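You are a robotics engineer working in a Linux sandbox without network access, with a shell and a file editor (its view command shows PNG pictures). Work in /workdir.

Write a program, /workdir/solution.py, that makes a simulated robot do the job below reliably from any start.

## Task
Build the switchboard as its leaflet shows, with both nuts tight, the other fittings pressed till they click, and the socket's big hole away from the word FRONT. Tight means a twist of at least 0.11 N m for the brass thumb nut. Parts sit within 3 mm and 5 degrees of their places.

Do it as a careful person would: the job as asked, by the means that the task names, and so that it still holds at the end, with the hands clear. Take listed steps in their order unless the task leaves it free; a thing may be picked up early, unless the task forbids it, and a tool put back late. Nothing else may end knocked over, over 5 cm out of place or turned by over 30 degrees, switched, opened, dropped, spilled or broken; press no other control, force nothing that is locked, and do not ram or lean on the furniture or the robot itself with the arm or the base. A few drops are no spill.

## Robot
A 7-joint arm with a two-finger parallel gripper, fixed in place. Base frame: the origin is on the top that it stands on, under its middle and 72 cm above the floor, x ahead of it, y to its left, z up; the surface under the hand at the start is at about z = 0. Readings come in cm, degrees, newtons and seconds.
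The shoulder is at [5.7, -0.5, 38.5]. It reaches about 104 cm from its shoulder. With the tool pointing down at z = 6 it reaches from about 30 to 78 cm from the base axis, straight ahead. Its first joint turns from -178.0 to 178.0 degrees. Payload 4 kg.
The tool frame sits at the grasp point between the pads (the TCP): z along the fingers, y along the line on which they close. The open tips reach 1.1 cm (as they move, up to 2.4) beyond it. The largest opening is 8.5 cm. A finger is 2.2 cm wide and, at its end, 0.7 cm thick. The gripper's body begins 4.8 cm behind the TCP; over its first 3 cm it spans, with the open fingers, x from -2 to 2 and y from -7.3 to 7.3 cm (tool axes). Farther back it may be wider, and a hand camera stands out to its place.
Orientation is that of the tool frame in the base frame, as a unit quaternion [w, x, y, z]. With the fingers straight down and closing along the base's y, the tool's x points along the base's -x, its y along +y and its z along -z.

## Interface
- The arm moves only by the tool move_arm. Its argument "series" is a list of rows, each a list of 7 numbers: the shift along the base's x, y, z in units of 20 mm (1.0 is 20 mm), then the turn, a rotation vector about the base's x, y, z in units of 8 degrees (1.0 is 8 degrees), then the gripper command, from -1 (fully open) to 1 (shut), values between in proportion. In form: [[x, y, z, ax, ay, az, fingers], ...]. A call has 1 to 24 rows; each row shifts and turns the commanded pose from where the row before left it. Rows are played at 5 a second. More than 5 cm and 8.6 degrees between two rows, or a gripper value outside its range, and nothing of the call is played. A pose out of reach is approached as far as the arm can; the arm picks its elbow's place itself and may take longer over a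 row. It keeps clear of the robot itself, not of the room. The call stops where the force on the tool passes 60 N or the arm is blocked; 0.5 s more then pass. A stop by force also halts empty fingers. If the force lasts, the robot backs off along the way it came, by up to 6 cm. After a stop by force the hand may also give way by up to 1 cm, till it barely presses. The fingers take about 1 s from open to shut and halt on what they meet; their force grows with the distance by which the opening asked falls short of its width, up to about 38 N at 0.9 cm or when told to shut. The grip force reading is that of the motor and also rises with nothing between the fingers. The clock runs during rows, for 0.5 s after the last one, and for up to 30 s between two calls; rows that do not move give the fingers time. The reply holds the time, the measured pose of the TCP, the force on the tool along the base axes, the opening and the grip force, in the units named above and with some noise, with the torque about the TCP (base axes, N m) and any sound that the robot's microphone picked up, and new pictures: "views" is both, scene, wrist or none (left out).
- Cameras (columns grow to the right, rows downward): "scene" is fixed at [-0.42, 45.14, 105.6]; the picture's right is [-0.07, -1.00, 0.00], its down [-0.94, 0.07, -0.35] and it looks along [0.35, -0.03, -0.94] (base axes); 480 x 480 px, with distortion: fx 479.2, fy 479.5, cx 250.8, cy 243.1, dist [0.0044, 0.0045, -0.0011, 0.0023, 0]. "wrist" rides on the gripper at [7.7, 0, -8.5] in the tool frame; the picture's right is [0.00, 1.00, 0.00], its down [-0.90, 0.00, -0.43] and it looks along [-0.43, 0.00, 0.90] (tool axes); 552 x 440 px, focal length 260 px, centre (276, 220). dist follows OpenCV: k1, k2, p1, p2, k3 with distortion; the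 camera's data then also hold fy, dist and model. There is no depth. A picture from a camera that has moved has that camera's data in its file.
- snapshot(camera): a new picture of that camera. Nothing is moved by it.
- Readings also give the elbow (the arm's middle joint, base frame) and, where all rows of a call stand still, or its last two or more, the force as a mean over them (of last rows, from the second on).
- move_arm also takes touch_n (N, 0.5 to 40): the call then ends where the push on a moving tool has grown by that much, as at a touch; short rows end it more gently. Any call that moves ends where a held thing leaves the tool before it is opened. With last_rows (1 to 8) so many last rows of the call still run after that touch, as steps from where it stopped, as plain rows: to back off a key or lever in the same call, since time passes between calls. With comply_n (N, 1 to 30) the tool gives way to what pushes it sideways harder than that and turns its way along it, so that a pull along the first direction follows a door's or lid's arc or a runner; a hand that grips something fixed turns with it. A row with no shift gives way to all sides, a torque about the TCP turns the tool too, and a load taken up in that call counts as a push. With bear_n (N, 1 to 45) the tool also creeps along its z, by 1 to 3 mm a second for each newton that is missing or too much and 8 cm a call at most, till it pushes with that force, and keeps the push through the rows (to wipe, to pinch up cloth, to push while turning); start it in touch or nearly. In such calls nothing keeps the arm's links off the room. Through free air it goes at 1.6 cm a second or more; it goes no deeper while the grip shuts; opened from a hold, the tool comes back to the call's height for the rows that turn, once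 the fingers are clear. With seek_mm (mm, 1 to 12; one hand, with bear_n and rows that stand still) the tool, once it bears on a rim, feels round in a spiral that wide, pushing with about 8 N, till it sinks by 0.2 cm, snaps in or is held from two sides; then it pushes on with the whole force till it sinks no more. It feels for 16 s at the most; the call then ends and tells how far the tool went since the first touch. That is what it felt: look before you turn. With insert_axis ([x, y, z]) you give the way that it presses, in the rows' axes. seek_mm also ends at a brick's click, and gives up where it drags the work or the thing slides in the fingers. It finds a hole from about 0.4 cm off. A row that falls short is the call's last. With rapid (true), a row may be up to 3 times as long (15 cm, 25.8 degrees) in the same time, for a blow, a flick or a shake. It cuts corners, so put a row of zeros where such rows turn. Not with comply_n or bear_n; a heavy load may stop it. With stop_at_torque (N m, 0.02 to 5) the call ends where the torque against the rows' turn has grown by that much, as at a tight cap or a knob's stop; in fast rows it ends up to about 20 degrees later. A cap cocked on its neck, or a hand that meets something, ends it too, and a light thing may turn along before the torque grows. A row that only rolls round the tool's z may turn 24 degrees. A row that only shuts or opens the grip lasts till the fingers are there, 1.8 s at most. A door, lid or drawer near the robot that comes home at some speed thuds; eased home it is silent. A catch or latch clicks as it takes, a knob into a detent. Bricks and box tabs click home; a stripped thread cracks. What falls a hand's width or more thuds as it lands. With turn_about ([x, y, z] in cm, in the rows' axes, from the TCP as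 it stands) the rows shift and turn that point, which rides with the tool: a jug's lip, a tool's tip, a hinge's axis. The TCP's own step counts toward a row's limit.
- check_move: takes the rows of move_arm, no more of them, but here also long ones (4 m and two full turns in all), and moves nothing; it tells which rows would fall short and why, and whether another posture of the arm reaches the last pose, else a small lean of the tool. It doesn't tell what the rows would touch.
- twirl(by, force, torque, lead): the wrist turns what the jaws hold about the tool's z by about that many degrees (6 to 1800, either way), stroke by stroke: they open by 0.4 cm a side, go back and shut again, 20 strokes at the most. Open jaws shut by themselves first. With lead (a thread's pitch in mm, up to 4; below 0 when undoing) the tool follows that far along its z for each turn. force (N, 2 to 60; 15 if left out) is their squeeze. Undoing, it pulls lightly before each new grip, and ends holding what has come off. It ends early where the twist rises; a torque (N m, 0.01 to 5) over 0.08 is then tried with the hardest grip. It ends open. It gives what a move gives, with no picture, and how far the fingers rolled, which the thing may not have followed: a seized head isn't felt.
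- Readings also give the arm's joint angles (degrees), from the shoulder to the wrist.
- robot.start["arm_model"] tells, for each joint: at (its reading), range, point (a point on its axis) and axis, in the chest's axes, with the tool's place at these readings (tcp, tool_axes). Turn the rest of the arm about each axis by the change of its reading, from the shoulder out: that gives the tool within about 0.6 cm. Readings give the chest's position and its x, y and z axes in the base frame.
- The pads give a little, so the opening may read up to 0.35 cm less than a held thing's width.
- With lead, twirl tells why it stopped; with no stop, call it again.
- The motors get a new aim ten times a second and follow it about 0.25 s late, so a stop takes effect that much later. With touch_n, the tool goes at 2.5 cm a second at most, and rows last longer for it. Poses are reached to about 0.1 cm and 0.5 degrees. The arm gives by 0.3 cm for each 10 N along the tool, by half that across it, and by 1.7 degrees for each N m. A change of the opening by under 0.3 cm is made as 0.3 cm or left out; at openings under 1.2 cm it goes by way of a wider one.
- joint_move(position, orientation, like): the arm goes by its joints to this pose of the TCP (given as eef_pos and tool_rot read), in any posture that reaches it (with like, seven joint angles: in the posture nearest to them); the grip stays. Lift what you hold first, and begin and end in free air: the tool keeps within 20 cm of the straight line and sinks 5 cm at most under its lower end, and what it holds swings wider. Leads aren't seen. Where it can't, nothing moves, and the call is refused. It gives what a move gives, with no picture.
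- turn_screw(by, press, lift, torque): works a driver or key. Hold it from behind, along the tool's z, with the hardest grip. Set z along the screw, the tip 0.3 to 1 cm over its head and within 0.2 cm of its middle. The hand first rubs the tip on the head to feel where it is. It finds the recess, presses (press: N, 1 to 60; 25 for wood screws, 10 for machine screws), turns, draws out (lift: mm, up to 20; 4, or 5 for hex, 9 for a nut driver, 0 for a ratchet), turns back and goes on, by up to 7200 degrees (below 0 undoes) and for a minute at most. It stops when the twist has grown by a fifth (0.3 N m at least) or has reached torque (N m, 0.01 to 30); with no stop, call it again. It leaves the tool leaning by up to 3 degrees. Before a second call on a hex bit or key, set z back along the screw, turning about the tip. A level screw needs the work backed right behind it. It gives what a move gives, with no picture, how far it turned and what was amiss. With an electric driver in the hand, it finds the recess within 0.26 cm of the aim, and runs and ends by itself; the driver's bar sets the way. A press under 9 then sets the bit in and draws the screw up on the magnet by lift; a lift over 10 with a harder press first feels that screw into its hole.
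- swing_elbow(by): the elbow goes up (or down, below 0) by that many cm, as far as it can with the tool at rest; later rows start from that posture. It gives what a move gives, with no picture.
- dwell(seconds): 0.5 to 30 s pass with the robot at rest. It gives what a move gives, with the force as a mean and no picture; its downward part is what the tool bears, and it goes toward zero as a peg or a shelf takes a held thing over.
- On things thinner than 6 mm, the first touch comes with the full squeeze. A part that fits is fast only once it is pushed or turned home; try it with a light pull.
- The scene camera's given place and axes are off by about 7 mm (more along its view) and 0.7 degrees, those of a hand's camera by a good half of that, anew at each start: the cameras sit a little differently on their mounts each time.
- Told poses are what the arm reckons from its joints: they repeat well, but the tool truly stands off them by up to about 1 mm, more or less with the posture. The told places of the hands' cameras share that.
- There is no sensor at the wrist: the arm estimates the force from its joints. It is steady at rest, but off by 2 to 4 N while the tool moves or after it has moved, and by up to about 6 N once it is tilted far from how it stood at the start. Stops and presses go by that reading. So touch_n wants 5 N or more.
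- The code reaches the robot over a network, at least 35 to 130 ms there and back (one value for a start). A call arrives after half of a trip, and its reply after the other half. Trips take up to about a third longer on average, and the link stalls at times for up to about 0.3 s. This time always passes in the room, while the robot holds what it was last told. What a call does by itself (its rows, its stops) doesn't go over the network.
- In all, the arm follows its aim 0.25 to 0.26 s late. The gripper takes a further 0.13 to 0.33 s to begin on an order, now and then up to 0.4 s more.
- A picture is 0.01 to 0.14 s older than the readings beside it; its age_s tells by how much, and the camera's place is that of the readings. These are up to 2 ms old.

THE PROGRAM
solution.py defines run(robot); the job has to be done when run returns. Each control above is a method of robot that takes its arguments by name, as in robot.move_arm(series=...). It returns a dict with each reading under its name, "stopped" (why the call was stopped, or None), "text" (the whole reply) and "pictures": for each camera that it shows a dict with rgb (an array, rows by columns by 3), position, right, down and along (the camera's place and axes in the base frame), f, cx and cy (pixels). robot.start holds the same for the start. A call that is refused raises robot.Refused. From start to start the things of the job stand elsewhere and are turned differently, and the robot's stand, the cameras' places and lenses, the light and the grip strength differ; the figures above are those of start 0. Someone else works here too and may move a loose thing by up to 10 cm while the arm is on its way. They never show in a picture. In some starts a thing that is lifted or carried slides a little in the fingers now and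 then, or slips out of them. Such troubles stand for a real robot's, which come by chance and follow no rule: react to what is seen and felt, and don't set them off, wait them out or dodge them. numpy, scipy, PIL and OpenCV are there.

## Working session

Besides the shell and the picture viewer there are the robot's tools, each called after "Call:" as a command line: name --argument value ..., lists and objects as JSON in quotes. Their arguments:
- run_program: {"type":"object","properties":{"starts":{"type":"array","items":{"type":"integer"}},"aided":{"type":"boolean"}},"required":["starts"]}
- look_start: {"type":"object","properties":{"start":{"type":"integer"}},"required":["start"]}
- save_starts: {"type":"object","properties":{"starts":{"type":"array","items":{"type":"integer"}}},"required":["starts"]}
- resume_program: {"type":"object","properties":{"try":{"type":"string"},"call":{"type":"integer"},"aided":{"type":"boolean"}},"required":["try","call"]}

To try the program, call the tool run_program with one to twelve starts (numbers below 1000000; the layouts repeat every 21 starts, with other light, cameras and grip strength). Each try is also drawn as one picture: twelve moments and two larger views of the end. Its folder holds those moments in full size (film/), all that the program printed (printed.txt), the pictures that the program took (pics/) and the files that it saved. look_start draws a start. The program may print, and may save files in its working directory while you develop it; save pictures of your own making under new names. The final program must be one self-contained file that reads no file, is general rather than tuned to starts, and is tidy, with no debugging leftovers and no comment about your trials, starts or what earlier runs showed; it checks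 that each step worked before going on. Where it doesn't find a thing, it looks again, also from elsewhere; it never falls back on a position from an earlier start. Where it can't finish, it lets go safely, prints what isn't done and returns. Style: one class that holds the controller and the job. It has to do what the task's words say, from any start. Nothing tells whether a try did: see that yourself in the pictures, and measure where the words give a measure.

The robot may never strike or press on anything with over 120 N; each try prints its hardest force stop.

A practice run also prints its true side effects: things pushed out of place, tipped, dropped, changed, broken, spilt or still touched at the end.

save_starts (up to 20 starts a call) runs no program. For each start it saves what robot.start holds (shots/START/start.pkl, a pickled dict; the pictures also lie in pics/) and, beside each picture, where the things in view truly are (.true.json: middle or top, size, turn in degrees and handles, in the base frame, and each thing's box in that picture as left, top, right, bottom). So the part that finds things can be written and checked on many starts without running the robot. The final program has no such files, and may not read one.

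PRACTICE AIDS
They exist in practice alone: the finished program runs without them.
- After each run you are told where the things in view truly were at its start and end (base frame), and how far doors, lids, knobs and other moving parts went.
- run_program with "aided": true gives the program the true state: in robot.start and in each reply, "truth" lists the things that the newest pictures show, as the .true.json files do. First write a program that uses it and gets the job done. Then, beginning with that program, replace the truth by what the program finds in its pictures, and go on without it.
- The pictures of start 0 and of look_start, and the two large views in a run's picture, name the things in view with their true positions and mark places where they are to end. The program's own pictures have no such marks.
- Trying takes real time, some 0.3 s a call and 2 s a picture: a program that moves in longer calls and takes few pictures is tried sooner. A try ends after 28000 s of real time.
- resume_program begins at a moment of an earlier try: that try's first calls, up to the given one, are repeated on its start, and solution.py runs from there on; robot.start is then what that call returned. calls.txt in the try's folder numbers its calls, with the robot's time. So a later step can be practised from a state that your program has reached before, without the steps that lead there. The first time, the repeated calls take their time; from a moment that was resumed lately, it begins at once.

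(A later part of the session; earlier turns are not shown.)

Call:
run_program --starts '[11,13,14,15,16,17,18,19,20]' --aided true

```text
start 11: the program ran to its end; ended at 27 s after 10 calls; force stops 0; side effects: none; picture: runs/009_start11/film.png
truly, at the start (base frame, cm): switchboard base middle [30.2, 35.1, 3.7], turned -87.0 degrees; grid frame middle [19.8, 33.9, 0.4], turned -93.0 degrees; terminal block middle [11.3, 54.0, 0.8], turned -177.0 degrees; brass thumb nut middle [22.5, 54.9, 0.5], turned 176.0 degrees; brass thumb nut middle [13.2, 22.7, 0.5], turned -95.0 degrees; rocker module middle [16.5, 61.0, 1.1], turned 0.0 degrees; rocker module middle [13.8, 73.8, 1.1], turned -80.0 degrees; rocker module middle [32.9, 13.9, 1.1], turned 44.0 degrees; fan regulator module middle [42.5, 75.8, 2.3], turned 60.0 degrees; red indicator module middle [48.6, 10.1, 1.1], turned 71.0 degrees; socket module middle [39.6, 62.1, 1.8], turned -49.0 degrees; black charger module middle [31.9, 59.0, 1.1], turned -100.0 degrees; cover plate middle [40.9, 32.7, 0.7], turned -92.0 degrees; regulator knob middle [13.0, 37.9, 0.8], turned 105.0 degrees; switchboard leaflet middle [57.5, 46.4, 13.3], turned -90.0 degrees
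truly, at the end (base frame, cm): switchboard base middle [30.2, 35.1, 3.7], turned -87.0 degrees; grid frame middle [19.8, 33.9, 0.4], turned -93.0 degrees; terminal block middle [11.3, 54.0, 0.8], turned -177.0 degrees; brass thumb nut middle [22.5, 54.9, 0.5], turned 176.0 degrees; brass thumb nut middle [13.2, 22.7, 0.5], turned -95.0 degrees; rocker module middle [16.5, 61.0, 1.1], turned 0.0 degrees; rocker module middle [13.8, 73.8, 1.1], turned -80.0 degrees; rocker module middle [32.9, 13.9, 1.1], turned 44.0 degrees; fan regulator module middle [42.5, 75.8, 2.3], turned 60.0 degrees; red indicator module middle [48.6, 10.1, 1.1], turned 71.0 degrees; socket module middle [39.6, 62.1, 1.8], turned -49.0 degrees; black charger module middle [31.9, 59.0, 1.1], turned -100.0 degrees; cover plate middle [40.9, 32.7, 0.7], turned -92.0 degrees; regulator knob middle [13.0, 37.9, 0.8], turned 105.0 degrees; steel thumb nut middle [28.8, 3.5, 0.5], turned -90.0 degrees; steel thumb nut middle [34.8, 3.5, 0.5], turned -90.0 degrees
973175  0.        ] 66.73652723774077
short t: 17.9
eef_pos: [-14.22, 40.36, 32.75]
tool_rot: [-0.242, 0.503, 0.816, 0.148]
ft_force: [0.2, -1.0, 1.2]
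moment: [0.18, -0.33, -0.1]
grip_width: 8.52
finger_force: 0.1
joint angles: [58.9, 21.0, -71.7, 124.4, 61.8, 26.7, -58.3]
elbow: [14.29, 11.9, 77.99]
out of reach, approached as far as the arm can: row 8 (row 8: the arm would meet the robot's body; short by 3.3 cm and 4.0 degrees)
joints allow a turn about the tool's z of: [0.0, -250.0]
chest position: [0.0, -0.01, 38.49]
chest axes: [[1.0, 0.0, 0.0], [0.0, 1.0, 0.0], [0.0, 0.0, 1.0]]
short t: 18.7
eef_pos: [-13.9, 39.83, 32.71]
tool_rot: [-0.235, 0.505, 0.818, 0.142]
ft_force: [-1.7, -0.6, 1.5]
moment: [0.04, -0.48, -0.29]
grip_width: 8.52
finger_force: 0.0
joint angles: [57.2, 21.4, -73.7, 124.2, 59.5, 28.1, -56.2]
elbow: [14.79, 11.9, 77.91]
out of reach, approached as far as the arm can: row 1 (row 1: the arm would meet the robot's body; short by 3.2 cm and 6.0 degrees)
joints allow a turn about the tool's z of: [0.0, -250.0]
chest position: [0.0, -0.01, 38.49]
chest axes: [[1.0, 0.0, 0.0], [0.0, 1.0, 0.0], [0.0, 0.0, 1.0]]
short t: 21.5
eef_pos: [3.56, 43.84, 32.71]
tool_rot: [-0.179, 0.732, 0.623, 0.21]
ft_force: [-0.6, -1.6, 1.9]
mean force: [-0.48, -1.68, 1.89]
moment: [0.09, -0.31, 0.0]
grip_width: 8.52
finger_force: 0.1
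joint angles: [48.7, 14.9, -60.7, 124.4, 58.7, 30.3, -71.9]
elbow: [13.5, 7.22, 79.31]
joints allow a turn about the tool's z of: [120.0, -260.0]
chest position: [0.0, -0.01, 38.49]
chest axes: [[1.0, 0.0, 0.0], [0.0, 1.0, 0.0], [0.0, 0.0, 1.0]]
short t: 24.4
eef_pos: [20.04, 36.68, 32.72]
tool_rot: [-0.104, 0.89, 0.364, 0.255]
ft_force: [-0.3, -0.8, 0.2]
mean force: [-0.57, -1.18, 0.56]
moment: [0.08, -0.08, 0.07]
grip_width: 8.52
finger_force: 0.1
joint angles: [39.0, 6.7, -48.9, 128.6, 52.9, 33.3, -84.1]
elbow: [9.9, 2.2, 80.31]
joints allow a turn about the tool's z of: [90.0, -280.0]
chest position: [0.0, -0.01, 38.49]
chest axes: [[1.0, 0.0, 0.0], [0.0, 1.0, 0.0], [0.0, 0.0, 1.0]]
short t: 27.2
eef_pos: [29.26, 21.28, 32.7]
tool_rot: [-0.02, 0.959, 0.072, 0.273]
ft_force: [-3.1, 0.1, 0.9]
mean force: [-2.66, -0.19, 0.67]
moment: [-0.06, -0.29, -0.04]
grip_width: 8.52
finger_force: 0.1
joint angles: [27.6, -3.7, -38.3, 135.9, 43.0, 36.9, -90.3]
elbow: [3.6, -2.01, 80.4]
joints allow a turn about the tool's z of: [120.0, -260.0]
chest position: [0.0, -0.01, 38.49]
chest axes: [[1.0, 0.0, 0.0], [0.0, 1.0, 0.0], [0.0, 0.0, 1.0]]

start 13: the program ran to its end; ended at 27 s after 11 calls; force stops 0; side effects: none; picture: runs/009_start13/film.png
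truly, at the start (base frame, cm): switchboard base middle [27.8, 32.0, 3.7], turned -82.0 degrees; grid frame middle [8.1, 41.2, 0.4], turned 53.0 degrees; terminal block middle [40.9, 63.1, 0.8], turned 12.0 degrees; brass thumb nut middle [25.7, 52.1, 0.5], turned -108.0 degrees; brass thumb nut middle [16.1, 18.7, 0.5], turned -57.0 degrees; rocker module middle [23.9, 58.2, 1.1], turned 28.0 degrees; rocker module middle [31.3, 54.4, 1.1], turned -85.0 degrees; rocker module middle [48.6, 7.3, 1.1], turned -121.0 degrees; fan regulator module middle [40.1, 50.9, 2.3], turned -107.0 degrees; red indicator module middle [32.9, 4.8, 1.1], turned 113.0 degrees; socket module middle [20.3, 69.9, 1.8], turned 101.0 degrees; black charger module middle [25.1, 76.7, 1.1], turned 1.0 degrees; cover plate middle [40.3, 31.5, 0.7], turned -88.0 degrees; regulator knob middle [51.1, 69.1, 0.8], turned 124.0 degrees; switchboard leaflet middle [56.3, 38.0, 13.3], turned -88.0 degrees; steel thumb nut middle [34.8, -1.5, 0.5], turned -90.0 degrees
truly, at the end (base frame, cm): switchboard base middle [27.8, 32.0, 3.7], turned -82.0 degrees; grid frame middle [8.1, 41.2, 0.4], turned 53.0 degrees; terminal block middle [40.9, 63.1, 0.8], turned 12.0 degrees; brass thumb nut middle [25.7, 52.1, 0.5], turned -108.0 degrees; brass thumb nut middle [16.1, 18.7, 0.5], turned -57.0 degrees; rocker module middle [23.9, 58.2, 1.1], turned 28.0 degrees; rocker module middle [31.3, 54.4, 1.1], turned -85.0 degrees; rocker module middle [48.6, 7.3, 1.1], turned -121.0 degrees; fan regulator module middle [40.1, 50.9, 2.3], turned -107.0 degrees; red indicator module middle [32.9, 4.8, 1.1], turned 113.0 degrees; socket module middle [20.3, 69.9, 1.8], turned 101.0 degrees; black charger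 module middle [25.1, 76.7, 1.1], turned 1.0 degrees; cover plate middle [40.3, 31.5, 0.7], turned -88.0 degrees; regulator knob middle [51.1, 69.1, 0.8], turned 124.0 degrees; steel thumb nut middle [34.8, -1.5, 0.5], turned -90.0 degrees; shaft sleeve middle [30.8, -7.5, 1.7], turned -90.0 degrees
aim [30.01760659 36.67697013  0.        ] 56.781551740670054

start 14: the program ran to its end; ended at 20 s after 10 calls; force stops 0; side effects: none; picture: runs/009_start14/film.png
truly, at the start (base frame, cm): switchboard base middle [26.2, 39.7, 3.7], turned -90.0 degrees; grid frame middle [16.6, 36.2, 0.4], turned -87.0 degrees; terminal block middle [18.4, 65.6, 0.8], turned 55.0 degrees; brass thumb nut middle [18.7, 55.8, 0.5], turned 6.0 degrees; brass thumb nut middle [27.9, 20.3, 0.5], turned 123.0 degrees; rocker module middle [1.6, 52.5, 1.1], turned -5.0 degrees; rocker module middle [2.3, 67.0, 1.1], turned 129.0 degrees; rocker module middle [5.2, 26.9, 1.1], turned 172.0 degrees; fan regulator module middle [30.6, 76.7, 2.3], turned -132.0 degrees; red indicator module middle [32.5, 11.9, 1.1], turned 147.0 degrees; socket module middle [36.3, 56.8, 1.8], turned 67.0 degrees; black charger module middle [29.4, 65.3, 1.1], turned 77.0 degrees; cover plate middle [35.9, 35.5, 0.7], turned -90.0 degrees; regulator knob middle [46.8, 68.5, 0.8], turned 61.0 degrees
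truly, at the end (base frame, cm): switchboard base middle [26.2, 39.7, 3.7], turned -90.0 degrees; grid frame middle [16.6, 36.2, 0.4], turned -87.0 degrees; terminal block middle [18.4, 65.6, 0.8], turned 55.0 degrees; brass thumb nut middle [18.7, 55.8, 0.5], turned 6.0 degrees; brass thumb nut middle [27.9, 20.3, 0.5], turned 123.0 degrees; rocker module middle [1.6, 52.5, 1.1], turned -5.0 degrees; rocker module middle [2.3, 67.0, 1.1], turned 129.0 degrees; rocker module middle [5.2, 26.9, 1.1], turned 172.0 degrees; fan regulator module middle [30.6, 76.7, 2.3], turned -132.0 degrees; red indicator module middle [32.5, 11.9, 1.1], turned 147.0 degrees; socket module middle [36.3, 56.8, 1.8], turned 67.0 degrees; black charger module middle [29.4, 65.3, 1.1], turned 77.0 degrees; cover plate middle [35.9, 35.5, 0.7], turned -90.0 degrees; regulator knob middle [46.8, 68.5, 0.8], turned 61.0 degrees
2.0, -1.4]
moment: [0.16, -0.22, -0.27]
grip_width: 8.53
finger_force: 0.1
joint angles: [68.6, 52.4, -102.2, 124.1, 84.9, 67.6, -76.7]
elbow: [19.3, 30.2, 64.6]
out of reach, approached as far as the arm can: row 1 (row 1: the arm would meet the robot's body; short by 3.5 cm and 4.0 degrees)
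joints allow a turn about the tool's z of: [100.0, -60.0]
chest position: [-0.0, -0.02, 38.47]
chest axes: [[1.0, 0.0, 0.0], [0.0, 1.0, 0.0], [0.0, 0.0, 1.0]]
short t: 13.5
eef_pos: [-35.09, 29.36, 31.89]
tool_rot: [-0.383, 0.476, 0.789, -0.062]
ft_force: [-1.4, -0.9, -2.4]
mean force: [-1.63, -0.97, -2.3]
moment: [0.02, 0.07, -0.2]
grip_width: 8.53
finger_force: 0.1
joint angles: [82.1, 62.6, -98.8, 127.5, 105.5, 55.9, -108.6]
elbow: [12.3, 36.51, 58.38]
joints allow a turn about the tool's z of: [70.0, -140.0]
chest position: [-0.0, -0.02, 38.47]
chest axes: [[1.0, 0.0, 0.0], [0.0, 1.0, 0.0], [0.0, 0.0, 1.0]]
short t: 16.5
eef_pos: [-47.6, 42.29, 31.88]
tool_rot: [-0.347, 0.21, 0.897, -0.177]
ft_force: [-1.3, -0.6, 0.7]
mean force: [-0.58, -0.78, 0.21]
moment: [-0.05, -0.5, -0.14]
grip_width: 8.53
finger_force: 0.0
joint angles: [95.0, 81.7, -102.3, 71.8, 65.5, 62.9, -12.2]
elbow: [3.69, 41.49, 45.09]
joints allow a turn about the tool's z of: [230.0, -190.0]
chest position: [-0.0, -0.02, 38.47]
chest axes: [[1.0, 0.0, 0.0], [0.0, 1.0, 0.0], [0.0, 0.0, 1.0]]
short t: 18.7
eef_pos: [-56.62, 45.14, 31.86]
tool_rot: [-0.315, 0.06, 0.919, -0.231]
ft_force: [1.0, -1.7, -1.0]
moment: [0.12, 0.05, 0.03]
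grip_width: 8.53
finger_force: 0.0
joint angles: [128.2, 79.4, -103.8, 1.1, 58.0, 92.7, 37.5]
elbow: [-18.49, 33.21, 46.78]
out of reach, approached as far as the arm can: row 5 (row 5: joint 4 at its end (1 is at the shoulder); short by 1.9 cm and 4.0 degrees)
joints allow a turn about the tool's z of: [210.0, -140.0]
chest position: [-0.0, -0.02, 38.47]
chest axes: [[1.0, 0.0, 0.0], [0.0, 1.0, 0.0], [0.0, 0.0, 1.0]]
short t: 19.7
eef_pos: [-56.61, 45.07, 31.88]
tool_rot: [-0.314, 0.061, 0.919, -0.232]
ft_force: [-0.7, -2.0, -1.2]
moment: [0.01, -0.02, 0.09]
grip_width: 8.53
finger_force: 0.1
joint angles: [128.0, 79.4, -103.8, 1.6, 57.9, 92.6, 37.2]
elbow: [-18.42, 33.28, 46.81]
out of reach, approached as far as the arm can: row 1 (row 1: joint 4 at its end (1 is at the shoulder); short by 2.2 cm and 4.0 degrees)
joints allow a turn about the tool's z of: [210.0, -140.0]
chest position: [-0.0, -0.02, 38.47]
chest axes: [[1.0, 0.0, 0.0], [0.0, 1.0, 0.0], [0.0, 0.0, 1.0]]

start 15: the program ran to its end; ended at 27 s after 10 calls; force stops 0; side effects: none; picture: runs/009_start15/film.png
truly, at the start (base frame, cm): switchboard base middle [31.1, 37.4, 3.7], turned -89.0 degrees; grid frame middle [17.5, 41.7, 0.4], turned -96.0 degrees; terminal block middle [38.1, 68.0, 0.8], turned -56.0 degrees; brass thumb nut middle [17.6, 61.8, 0.5], turned -116.0 degrees; brass thumb nut middle [20.0, 23.5, 0.5], turned 90.0 degrees; rocker module middle [40.5, 59.1, 1.1], turned 160.0 degrees; rocker module middle [24.1, 67.1, 1.1], turned 143.0 degrees; rocker module middle [44.9, 11.0, 1.1], turned 177.0 degrees; fan regulator module middle [35.4, 77.1, 2.3], turned -24.0 degrees; red indicator module middle [35.3, 14.0, 1.1], turned 16.0 degrees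; socket module middle [18.2, 75.2, 1.8], turned 83.0 degrees; black charger module middle [43.5, 81.7, 1.1], turned 127.0 degrees; cover plate middle [40.8, 40.0, 0.7], turned -90.0 degrees; regulator knob middle [34.2, 57.8, 0.8], turned 11.0 degrees
truly, at the end (base frame, cm): switchboard base middle [31.1, 37.4, 3.7], turned -89.0 degrees; grid frame middle [17.5, 41.7, 0.4], turned -96.0 degrees; terminal block middle [38.1, 68.0, 0.8], turned -56.0 degrees; brass thumb nut middle [17.6, 61.8, 0.5], turned -116.0 degrees; brass thumb nut middle [20.0, 23.5, 0.5], turned 90.0 degrees; rocker module middle [40.5, 59.1, 1.1], turned 160.0 degrees; rocker module middle [24.1, 67.1, 1.1], turned 143.0 degrees; rocker module middle [44.9, 11.0, 1.1], turned 177.0 degrees; fan regulator module middle [35.4, 77.1, 2.3], turned -24.0 degrees; red indicator module middle [35.3, 14.0, 1.1], turned 16.0 degrees; socket module middle [18.2, 75.2, 1.8], turned 83.0 degrees; black charger module middle [43.5, 81.7, 1.1], turned 127.0 degrees; cover plate middle [40.8, 40.0, 0.7], turned -90.0 degrees; regulator knob middle [34.2, 57.8, 0.8], turned 11.0 degrees
aim [31.85635543 52.19361341  0.        ] 63.64650290166324
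short t: 26.8
eef_pos: [-3.65, 27.39, 31.89]
tool_rot: [-0.034, 0.576, 0.816, 0.028]
ft_force: [0.6, 0.7, 0.1]
moment: [-0.01, 0.16, -0.09]
grip_width: 8.53
finger_force: 0.1
joint angles: [35.2, 16.8, -87.8, 122.4, 22.7, 54.1, -25.6]
elbow: [16.1, 5.7, 79.0]
out of reach, approached as far as the arm can: row 7 (row 7: the arm would meet the robot's body; short by 1.9 cm and 4.0 degrees)
joints allow a turn about the tool's z of: [50.0, -40.0]
chest position: [0.01, 0.0, 38.47]
chest axes: [[1.0, 0.0, 0.0], [0.0, 1.0, 0.0], [0.0, 0.0, 1.0]]

start 16: the program ran to its end; ended at 27 s after 10 calls; force stops 0; side effects: none; picture: runs/009_start16/film.png
truly, at the start (base frame, cm): switchboard base middle [30.5, 44.1, 3.7], turned -94.0 degrees; grid frame middle [20.0, 47.2, 0.4], turned -87.0 degrees; terminal block middle [40.8, 74.5, 0.8], turned 43.0 degrees; brass thumb nut middle [12.0, 61.3, 0.5], turned -107.0 degrees; brass thumb nut middle [11.1, 30.8, 0.5], turned -56.0 degrees; rocker module middle [29.9, 85.4, 1.1], turned -32.0 degrees; rocker module middle [13.6, 70.2, 1.1], turned 175.0 degrees; rocker module middle [35.5, 22.5, 1.1], turned -21.0 degrees; fan regulator module middle [40.6, 83.4, 2.3], turned 179.0 degrees; red indicator module middle [50.6, 27.2, 1.1], turned 163.0 degrees; socket module middle [7.1, 48.5, 1.8], turned 53.0 degrees; black charger module middle [20.2, 76.7, 1.1], turned -4.0 degrees; cover plate middle [40.8, 44.5, 0.7], turned -92.0 degrees; regulator knob middle [39.5, 62.6, 0.8], turned 34.0 degrees; steel thumb nut middle [34.8, 13.5, 0.5], turned -90.0 degrees; ball top middle [38.8, 7.8, 1.6], turned -90.0 degrees
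truly, at the end (base frame, cm): switchboard base middle [30.5, 44.1, 3.7], turned -94.0 degrees; grid frame middle [20.0, 47.2, 0.4], turned -87.0 degrees; terminal block middle [40.8, 74.5, 0.8], turned 43.0 degrees; brass thumb nut middle [12.0, 61.3, 0.5], turned -107.0 degrees; brass thumb nut middle [11.1, 30.8, 0.5], turned -56.0 degrees; rocker module middle [29.9, 85.4, 1.1], turned -32.0 degrees; rocker module middle [13.6, 70.2, 1.1], turned 175.0 degrees; rocker module middle [35.5, 22.5, 1.1], turned -21.0 degrees; fan regulator module middle [40.6, 83.4, 2.3], turned 179.0 degrees; red indicator module middle [50.6, 27.2, 1.1], turned 163.0 degrees; socket module middle [7.1, 48.5, 1.8], turned 53.0 degrees; black charger module middle [20.2, 76.7, 1.1], turned -4.0 degrees; cover plate middle [40.8, 44.5, 0.7], turned -92.0 degrees; regulator knob middle [39.5, 62.6, 0.8], turned 34.0 degrees; steel thumb nut middle [28.8, 13.5, 0.5], turned -90.0 degrees; steel thumb nut middle [34.8, 13.5, 0.5], turned -90.0 degrees
  ] 72.16478091382164
short t: 17.1
eef_pos: [-14.76, 40.09, 32.8]
tool_rot: [-0.242, 0.5, 0.818, 0.148]
ft_force: [-0.7, -0.3, 0.5]
moment: [-0.1, 0.11, 0.14]
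grip_width: 8.53
finger_force: 0.1
joint angles: [58.6, 22.8, -74.6, 124.2, 64.6, 29.3, -61.2]
elbow: [15.01, 12.91, 77.51]
out of reach, approached as far as the arm can: row 7 (row 7: the arm would meet the robot's body; short by 3.4 cm and 4.0 degrees)
joints allow a turn about the tool's z of: [0.0, -250.0]
chest position: [-0.01, -0.02, 38.47]
chest axes: [[1.0, 0.0, 0.0], [0.0, 1.0, 0.0], [0.0, 0.0, 1.0]]
short t: 17.9
eef_pos: [-14.62, 39.96, 32.78]
tool_rot: [-0.238, 0.5, 0.82, 0.147]
ft_force: [-1.6, 0.3, 0.3]
moment: [-0.2, -0.07, 0.05]
grip_width: 8.53
finger_force: 0.0
joint angles: [58.4, 22.9, -75.1, 124.1, 63.9, 30.0, -60.4]
elbow: [15.2, 12.98, 77.5]
out of reach, approached as far as the arm can: row 1 (row 1: the arm would meet the robot's body; short by 3.5 cm and 7.0 degrees)
joints allow a turn about the tool's z of: [0.0, -250.0]
chest position: [-0.01, -0.02, 38.47]
chest axes: [[1.0, 0.0, 0.0], [0.0, 1.0, 0.0], [0.0, 0.0, 1.0]]
short t: 20.8
eef_pos: [2.47, 45.54, 32.73]
tool_rot: [-0.182, 0.729, 0.625, 0.212]
ft_force: [-2.1, -2.0, -1.9]
mean force: [-1.91, -1.88, -1.85]
moment: [0.39, -0.26, -0.14]
grip_width: 8.53
finger_force: 0.0
joint angles: [52.2, 18.2, -60.5, 122.0, 62.7, 33.4, -75.9]
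elbow: [14.39, 9.51, 78.61]
joints allow a turn about the tool's z of: [110.0, -260.0]
chest position: [-0.01, -0.02, 38.47]
chest axes: [[1.0, 0.0, 0.0], [0.0, 1.0, 0.0], [0.0, 0.0, 1.0]]
short t: 23.6
eef_pos: [19.62, 40.03, 32.71]
tool_rot: [-0.107, 0.886, 0.371, 0.258]
ft_force: [-1.3, -1.4, -0.4]
mean force: [-1.01, -1.48, -0.34]
moment: [0.08, -0.16, 0.01]
grip_width: 8.53
finger_force: 0.0
joint angles: [42.2, 12.6, -50.5, 124.3, 58.8, 38.1, -89.8]
elbow: [12.99, 5.28, 79.69]
joints allow a turn about the tool's z of: [90.0, -280.0]
chest position: [-0.01, -0.02, 38.47]
chest axes: [[1.0, 0.0, 0.0], [0.0, 1.0, 0.0], [0.0, 0.0, 1.0]]
short t: 26.4
eef_pos: [30.14, 25.59, 32.77]
tool_rot: [-0.021, 0.957, 0.076, 0.279]
ft_force: [-1.5, -1.8, 0.0]
mean force: [-1.47, -1.97, 0.26]
moment: [0.01, -0.15, 0.09]
grip_width: 8.53
finger_force: 0.0
joint angles: [32.3, 4.0, -40.5, 130.5, 50.3, 42.5, -100.2]
elbow: [8.49, 0.8, 80.49]
joints allow a turn about the tool's z of: [70.0, -300.0]
chest position: [-0.01, -0.02, 38.47]
chest axes: [[1.0, 0.0, 0.0], [0.0, 1.0, 0.0], [0.0, 0.0, 1.0]]

start 17: the program ran to its end; ended at 27 s after 11 calls; force stops 0; side effects: none; picture: runs/009_start17/film.png
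truly, at the start (base frame, cm): switchboard base middle [30.9, -26.9, 3.7], turned -180.0 degrees; grid frame middle [26.6, -13.2, 0.4], turned 176.0 degrees; terminal block middle [54.1, -37.1, 0.8], turned -94.0 degrees; brass thumb nut middle [46.6, -12.7, 0.5], turned -56.0 degrees; brass thumb nut middle [4.4, -20.5, 0.5], turned -177.0 degrees; rocker module middle [74.1, -30.9, 1.1], turned -40.0 degrees; rocker module middle [61.4, -15.5, 1.1], turned 10.0 degrees; rocker module middle [7.0, -47.6, 1.1], turned 123.0 degrees; fan regulator module middle [65.3, -29.2, 2.3], turned -97.0 degrees; red indicator module middle [4.2, -26.3, 1.1], turned -129.0 degrees; socket module middle [66.8, -40.7, 1.8], turned 125.0 degrees; black charger module middle [57.6, -27.5, 1.1], turned 75.0 degrees; cover plate middle [31.9, -37.3, 0.7], turned -179.0 degrees; regulator knob middle [50.8, -27.5, 0.8], turned 143.0 degrees
truly, at the end (base frame, cm): switchboard base middle [30.9, -26.9, 3.7], turned -180.0 degrees; grid frame middle [26.6, -13.2, 0.4], turned 176.0 degrees; terminal block middle [54.1, -37.1, 0.8], turned -94.0 degrees; brass thumb nut middle [46.6, -12.7, 0.5], turned -56.0 degrees; brass thumb nut middle [4.4, -20.5, 0.5], turned -177.0 degrees; rocker module middle [74.1, -30.9, 1.1], turned -40.0 degrees; rocker module middle [61.4, -15.5, 1.1], turned 10.0 degrees; rocker module middle [7.0, -47.6, 1.1], turned 123.0 degrees; fan regulator module middle [65.3, -29.2, 2.3], turned -97.0 degrees; red indicator module middle [4.2, -26.3, 1.1], turned -129.0 degrees; socket module middle [66.8, -40.7, 1.8], turned 125.0 degrees; black charger module middle [57.6, -27.5, 1.1], turned 75.0 degrees; cover plate middle [31.9, -37.3, 0.7], turned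 -179.0 degrees; regulator knob middle [50.8, -27.5, 0.8], turned 143.0 degrees
aim [ 38.19409552 -30.84638644   0.        ] -43.77529042589288

start 18: the program ran to its end; ended at 27 s after 10 calls; force stops 0; side effects: none; picture: runs/009_start18/film.png
truly, at the start (base frame, cm): switchboard base middle [25.5, 38.4, 3.7], turned -88.0 degrees; grid frame middle [11.7, 35.4, 0.4], turned -82.0 degrees; terminal block middle [23.4, 79.2, 0.8], turned 104.0 degrees; brass thumb nut middle [13.6, 63.5, 0.5], turned -75.0 degrees; rocker module middle [36.2, 55.6, 1.1], turned 144.0 degrees; rocker module middle [37.5, 64.7, 1.1], turned 100.0 degrees; rocker module middle [41.4, 14.1, 1.1], turned 27.0 degrees; fan regulator module middle [11.3, 56.2, 2.3], turned -145.0 degrees; red indicator module middle [30.2, 10.7, 1.1], turned 27.0 degrees; socket module middle [36.4, 81.3, 1.8], turned -23.0 degrees; black charger module middle [30.7, 67.1, 1.1], turned -154.0 degrees; cover plate middle [36.1, 33.0, 0.7], turned -94.0 degrees; regulator knob middle [26.2, 60.1, 0.8], turned -39.0 degrees
truly, at the end (base frame, cm): switchboard base middle [25.5, 38.4, 3.7], turned -88.0 degrees; grid frame middle [11.7, 35.4, 0.4], turned -82.0 degrees; terminal block middle [23.4, 79.2, 0.8], turned 104.0 degrees; brass thumb nut middle [13.6, 63.5, 0.5], turned -75.0 degrees; brass thumb nut middle [14.5, 15.7, 0.5], turned -112.0 degrees; rocker module middle [36.2, 55.6, 1.1], turned 144.0 degrees; rocker module middle [37.5, 64.7, 1.1], turned 100.0 degrees; rocker module middle [41.4, 14.1, 1.1], turned 27.0 degrees; fan regulator module middle [11.3, 56.2, 2.3], turned -145.0 degrees; red indicator module middle [30.2, 10.7, 1.1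], turned 27.0 degrees; socket module middle [36.4, 81.3, 1.8], turned -23.0 degrees; black charger module middle [30.7, 67.1, 1.1], turned -154.0 degrees; cover plate middle [36.1, 33.0, 0.7], turned -94.0 degrees; regulator knob middle [26.2, 60.1, 0.8], turned -39.0 degrees
e tool's z of: [210.0, -250.0]
chest position: [-0.0, -0.0, 38.47]
chest axes: [[1.0, 0.0, 0.0], [0.0, 1.0, 0.0], [0.0, 0.0, 1.0]]
short t: 16.5
eef_pos: [50.28, 11.28, 32.74]
tool_rot: [-0.029, 0.952, 0.131, 0.275]
ft_force: [1.6, 0.7, 0.5]
mean force: [1.56, 0.21, 0.34]
moment: [0.16, 0.23, -0.01]
grip_width: 8.51
finger_force: 0.0
joint angles: [-42.5, 23.9, -73.6, 122.5, 63.5, 31.2, -58.3]
elbow: [17.49, -11.89, 77.19]
joints allow a turn about the tool's z of: [240.0, -250.0]
chest position: [-0.0, -0.0, 38.47]
chest axes: [[1.0, 0.0, 0.0], [0.0, 1.0, 0.0], [0.0, 0.0, 1.0]]
short t: 18.5
eef_pos: [34.68, 7.42, 31.98]
tool_rot: [-0.001, 0.99, 0.138, 0.036]
ft_force: [2.0, 0.0, -0.6]
mean force: [1.66, -0.76, 0.48]
moment: [-0.04, 0.13, -0.35]
grip_width: 8.51
finger_force: 0.1
joint angles: [-54.6, 28.4, -94.0, 120.8, 34.9, 62.2, -40.0]
elbow: [16.29, -16.62, 75.79]
joints allow a turn about the tool's z of: [170.0, -260.0]
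chest position: [-0.0, -0.0, 38.47]
chest axes: [[1.0, 0.0, 0.0], [0.0, 1.0, 0.0], [0.0, 0.0, 1.0]]
short t: 21.6
eef_pos: [25.22, 22.65, 31.91]
tool_rot: [-0.013, 0.899, 0.436, 0.034]
ft_force: [0.4, -1.9, 1.1]
mean force: [0.56, -1.78, 0.66]
moment: [0.18, 0.04, -0.23]
grip_width: 8.51
finger_force: 0.0
joint angles: [-19.7, 27.0, -92.6, 120.7, 33.4, 61.0, -37.3]
elbow: [23.09, -7.4, 76.31]
joints allow a turn about the tool's z of: [170.0, -260.0]
chest position: [-0.0, -0.0, 38.47]
chest axes: [[1.0, 0.0, 0.0], [0.0, 1.0, 0.0], [0.0, 0.0, 1.0]]
short t: 24.4
eef_pos: [8.54, 29.35, 31.96]
tool_rot: [-0.021, 0.721, 0.692, 0.029]
ft_force: [2.3, -0.2, 1.1]
mean force: [1.87, -0.38, 0.86]
moment: [-0.02, 0.43, 0.01]
grip_width: 8.51
finger_force: 0.1
joint angles: [14.8, 25.1, -91.9, 121.1, 31.7, 59.9, -34.8]
elbow: [22.98, 3.29, 76.81]
joints allow a turn about the tool's z of: [170.0, -260.0]
chest position: [-0.0, -0.0, 38.47]
chest axes: [[1.0, 0.0, 0.0], [0.0, 1.0, 0.0], [0.0, 0.0, 1.0]]
short t: 26.4
eef_pos: [-4.57, 27.19, 31.9]
tool_rot: [-0.027, 0.542, 0.839, 0.024]
ft_force: [2.0, 0.6, 1.1]
moment: [-0.11, 0.3, -0.19]
grip_width: 8.51
finger_force: 0.0
joint angles: [40.2, 24.3, -91.9, 121.5, 30.8, 59.3, -33.3]
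elbow: [19.51, 9.91, 77.11]
out of reach, approached as far as the arm can: row 7 (row 7: the arm would meet the robot's body; short by 2.3 cm and 4.0 degrees)
joints allow a turn about the tool's z of: [50.0, -30.0]
chest position: [-0.0, -0.0, 38.47]
chest axes: [[1.0, 0.0, 0.0], [0.0, 1.0, 0.0], [0.0, 0.0, 1.0]]

start 19: the program ran to its end; ended at 27 s after 10 calls; force stops 0; side effects: none; picture: runs/009_start19/film.png
truly, at the start (base frame, cm): switchboard base middle [30.3, 35.0, 3.7], turned -90.0 degrees; grid frame middle [8.6, 40.4, 0.4], turned 94.0 degrees; terminal block middle [42.3, 76.3, 0.8], turned -31.0 degrees; brass thumb nut middle [20.3, 42.5, 0.5], turned 108.0 degrees; brass thumb nut middle [19.4, 20.9, 0.5], turned 139.0 degrees; rocker module middle [7.0, 60.0, 1.1], turned 30.0 degrees; rocker module middle [18.0, 51.1, 1.1], turned -23.0 degrees; rocker module middle [28.5, 9.6, 1.1], turned 54.0 degrees; fan regulator module middle [51.0, 72.9, 2.3], turned -165.0 degrees; red indicator module middle [35.8, 12.0, 1.1], turned 11.0 degrees; socket module middle [39.4, 53.6, 1.8], turned 128.0 degrees; black charger module middle [23.7, 60.9, 1.1], turned -25.0 degrees; cover plate middle [39.3, 32.6, 0.7], turned 91.0 degrees; regulator knob middle [19.6, 36.4, 0.8], turned 95.0 degrees
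truly, at the end (base frame, cm): switchboard base middle [30.3, 35.0, 3.7], turned -90.0 degrees; grid frame middle [8.6, 40.4, 0.4], turned 94.0 degrees; terminal block middle [42.3, 76.3, 0.8], turned -31.0 degrees; brass thumb nut middle [20.3, 42.5, 0.5], turned 108.0 degrees; brass thumb nut middle [19.4, 20.9, 0.5], turned 139.0 degrees; rocker module middle [7.0, 60.0, 1.1], turned 30.0 degrees; rocker module middle [18.0, 51.1, 1.1], turned -23.0 degrees; rocker module middle [28.5, 9.6, 1.1], turned 54.0 degrees; fan regulator module middle [51.0, 72.9, 2.3], turned -165.0 degrees; red indicator module middle [35.8, 12.0, 1.1], turned 11.0 degrees; socket module middle [39.4, 53.6, 1.8], turned 128.0 degrees; black charger module middle [23.7, 60.9, 1.1], turned -25.0 degrees; cover plate middle [39.3, 32.6, 0.7], turned 91.0 degrees; regulator knob middle [19.6, 36.4, 0.8], turned 95.0 degrees
aim [33.1382541  38.99187359  0.        ] 55.16217220150345

start 20: the program ran to its end; ended at 24 s after 10 calls; force stops 0; side effects: none; picture: runs/009_start20/film.png
truly, at the start (base frame, cm): switchboard base middle [28.8, 27.5, 3.7], turned -90.0 degrees; grid frame middle [20.3, 25.0, 0.4], turned -90.0 degrees; terminal block middle [24.5, 51.8, 0.8], turned -86.0 degrees; brass thumb nut middle [31.4, 47.7, 0.5], turned 57.0 degrees; brass thumb nut middle [32.8, 2.4, 0.5], turned -102.0 degrees; rocker module middle [42.3, 63.0, 1.1], turned 87.0 degrees; rocker module middle [31.5, 54.7, 1.1], turned 59.0 degrees; rocker module middle [13.6, 31.5, 1.1], turned 167.0 degrees; fan regulator module middle [8.7, 45.4, 2.3], turned 69.0 degrees; red indicator module middle [53.1, 0.6, 1.1], turned -1.0 degrees; socket module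 middle [51.7, 61.6, 1.8], turned 122.0 degrees; black charger module middle [26.5, 69.5, 1.1], turned 81.0 degrees; cover plate middle [40.3, 24.6, 0.7], turned -89.0 degrees; regulator knob middle [41.1, 53.1, 0.8], turned -53.0 degrees
truly, at the end (base frame, cm): switchboard base middle [28.8, 27.5, 3.7], turned -90.0 degrees; grid frame middle [20.3, 25.0, 0.4], turned -90.0 degrees; terminal block middle [24.5, 51.8, 0.8], turned -86.0 degrees; brass thumb nut middle [31.4, 47.7, 0.5], turned 57.0 degrees; brass thumb nut middle [32.8, 2.4, 0.5], turned -102.0 degrees; rocker module middle [42.3, 63.0, 1.1], turned 87.0 degrees; rocker module middle [31.5, 54.7, 1.1], turned 59.0 degrees; rocker module middle [13.6, 31.5, 1.1], turned 167.0 degrees; fan regulator module middle [8.7, 45.4, 2.3], turned 69.0 degrees; red indicator module middle [53.1, 0.6, 1.1], turned -1.0 degrees; socket module middle [51.7, 61.6, 1.8], turned 122.0 degrees; black charger module middle [26.5, 69.5, 1.1], turned 81.0 degrees; cover plate middle [40.3, 24.6, 0.7], turned -89.0 degrees; regulator knob middle [41.1, 53.1, 0.8], turned -53.0 degrees
aim [38.26819539 29.27341297  0.        ] 42.214028911968484
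```

```bash
cd /workdir; ls; cat survey_dev.py; cat base.py
```

```text
base.py
cal0.npy
cal1.npy
cal2.npy
d0
kin.py
m1.py
m2.py
m3.py
m4.py
meas.py
mont.py
p1.pkl
p2.pkl
pics
runs
shots
show.py
solution.py
src
start0
survey_dev.py
v
import pickle
import numpy as np
from scipy.spatial.transform import Rotation as Rot
def turn(axis,deg):
    a=np.asarray(axis,float); return Rot.from_rotvec(a/np.linalg.norm(a)*np.radians(deg)).as_matrix()
X,Y,Z=np.eye(3); S=np.array([6,0,38.48]); HAND=30.95; CAM=np.array([7.7,0,-8.5]); UP=np.diag([1.,-1,-1])
def pose(R,p):
    T=np.eye(4);T[:3,:3]=R;T[:3,3]=p;return T
def polar(T):
    W=T[:3,3]-HAND*T[:3,2]-S; az=np.degrees(np.arctan2(W[1],W[0])); R=turn(Z,-az)@T[:3,:3]
    ax=np.cross(-Z,R[:,2]); n=np.linalg.norm(ax); sw=ax/max(n,1e-9)*np.arctan2(n,-R[2,2])
    F=Rot.from_rotvec(-sw).as_matrix()@R
    return np.array([az,np.hypot(*W[:2]),T[2,3],sw[0],sw[1],np.degrees(np.arctan2(F[1,0],F[0,0]))])
def unpolar(c):
    A=turn(Z,c[0]); R=A@Rot.from_rotvec([c[3],c[4],0]).as_matrix()@turn(Z,c[5])@UP
    p=S+A[:,0]*c[1]+HAND*R[:,2]; p[2]=c[2]; return pose(R,p)
def run(robot):
    o=robot.start; q=o['tool_rot']; T=pose(Rot.from_quat([*q[1:],q[0]]).as_matrix(),o['eef_pos']); log=[o]
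    def go(path,views=None):
        nonlocal T,o
        rows=[]
        for U in path:
            d=U[:3,3]-T[:3,3]; w=np.degrees(Rot.from_matrix(U[:3,:3]@T[:3,:3].T).as_rotvec()); n=int(np.ceil(max(np.linalg.norm(d)/4.8,np.linalg.norm(w)/8.4,1e-6)))
            rows+=[[*map(float,d/n/2),*map(float,w/n/8),-1]]*n; T=U
        rows+=[[0,0,0,0,0,0,-1]]*3
        while rows:
            o=robot.move_arm(series=rows[:24],**({'views':views} if views and len(rows)<=24 else {})); rows=rows[24:]
            if o['stopped']: print(o['text'])
        if np.abs(T[:3,3]-o["eef_pos"]).max()>.3: print("short",o["text"])
    def arc(U,views):
        a,b=polar(T),polar(U); n=int(max(abs(a[0]-b[0])/5,abs(a[5]-b[5]+a[0]-b[0])/8,abs(a[1]-b[1])/4,abs(a[4]-b[4])/.13,1))+1
        go([unpolar(a+(b-a)*k/n) for k in range(1,n+1)],views)
    sc=o['pictures']['scene']; aim=sc['position']-sc['along']*sc['position'][2]/sc['along'][2]
    a0=np.degrees(np.arctan2(aim[1],aim[0]-6)); print('aim',aim,a0)
    U=T.copy();U[2,3]=34;go([U])
    def view(az,r,z,pitch):
        R=turn(Z,az)@turn(Y,-pitch)@UP; c=S+turn(Z,az)[:,0]*r; c[2]=z; return pose(R,c-R@CAM)
    azs=[a0+d for d in (-54,-18,18,54)]
    if polar(T)[0]>a0: azs=azs[::-1]
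    for az in azs: arc(view(az,47,44,33),'wrist'); log.append(o)
    for az in azs[::-1]: arc(view(az,36,41,5),'wrist'); log.append(o)
    log.append(robot.snapshot(camera='scene'))
    pickle.dump(log,open('log.pkl','wb'))
import time
import numpy as np
from scipy.spatial.transform import Rotation as Rot

def quat_R(q): return Rot.from_quat([q[1],q[2],q[3],q[0]]).as_matrix()
def R_quat(R):
    q=Rot.from_matrix(R).as_quat(); return [float(q[3]),float(q[0]),float(q[1]),float(q[2])]
def rot(axis,deg):
    a=np.asarray(axis,float); return Rot.from_rotvec(a/np.linalg.norm(a)*np.radians(deg)).as_matrix()
DOWN=np.diag([-1.,1,-1])
def down(yaw,pitch=0): return rot([0,0,1],yaw)@rot([0,1,0],-pitch)@DOWN
CAM=np.array([7.7,0,-8.5])
class Arm:
    def __init__(s,robot):
        s.r=robot; s.g=-1.; s.take(robot.start)
    def take(s,o):
        s.o=o; s.p=np.array(o['eef_pos'],float); s.R=quat_R(o['tool_rot']); return o
    def rows(s,p,R,g,step=4.5,ang=8.):
        d=np.asarray(p,float)-s.p; w=np.degrees(Rot.from_matrix(R@s.R.T).as_rotvec())
        n=max(1,int(np.ceil(max(np.linalg.norm(d)/step,np.linalg.norm(w)/ang))))
        return [[*map(float,d/n/2),*map(float,w/n/8),g]]*n
    def go(s,p=None,R=None,g=None,views=None,step=4.5,ang=8.,hold=0,**k):
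        p=s.p if p is None else p; R=s.R if R is None else R
        if g is not None: s.g=float(g)
        rows=s.rows(p,R,s.g,step,ang)+[[0,0,0,0,0,0,s.g]]*hold
        while rows:
            kk=dict(k)
            if views and len(rows)<=24: kk['views']=views
            o=s.take(s.r.move_arm(series=rows[:24],**kk)); rows=rows[24:]
            if o['stopped']: break
        print('go',np.round(p,2),'->',s.p,'err',np.round(s.p-p,2),round(np.degrees(Rot.from_matrix(R@s.R.T).magnitude()),2),'F',o['ft_force'],'w',o['grip_width'],o['joint angles'],o['stopped'])
        return o
```

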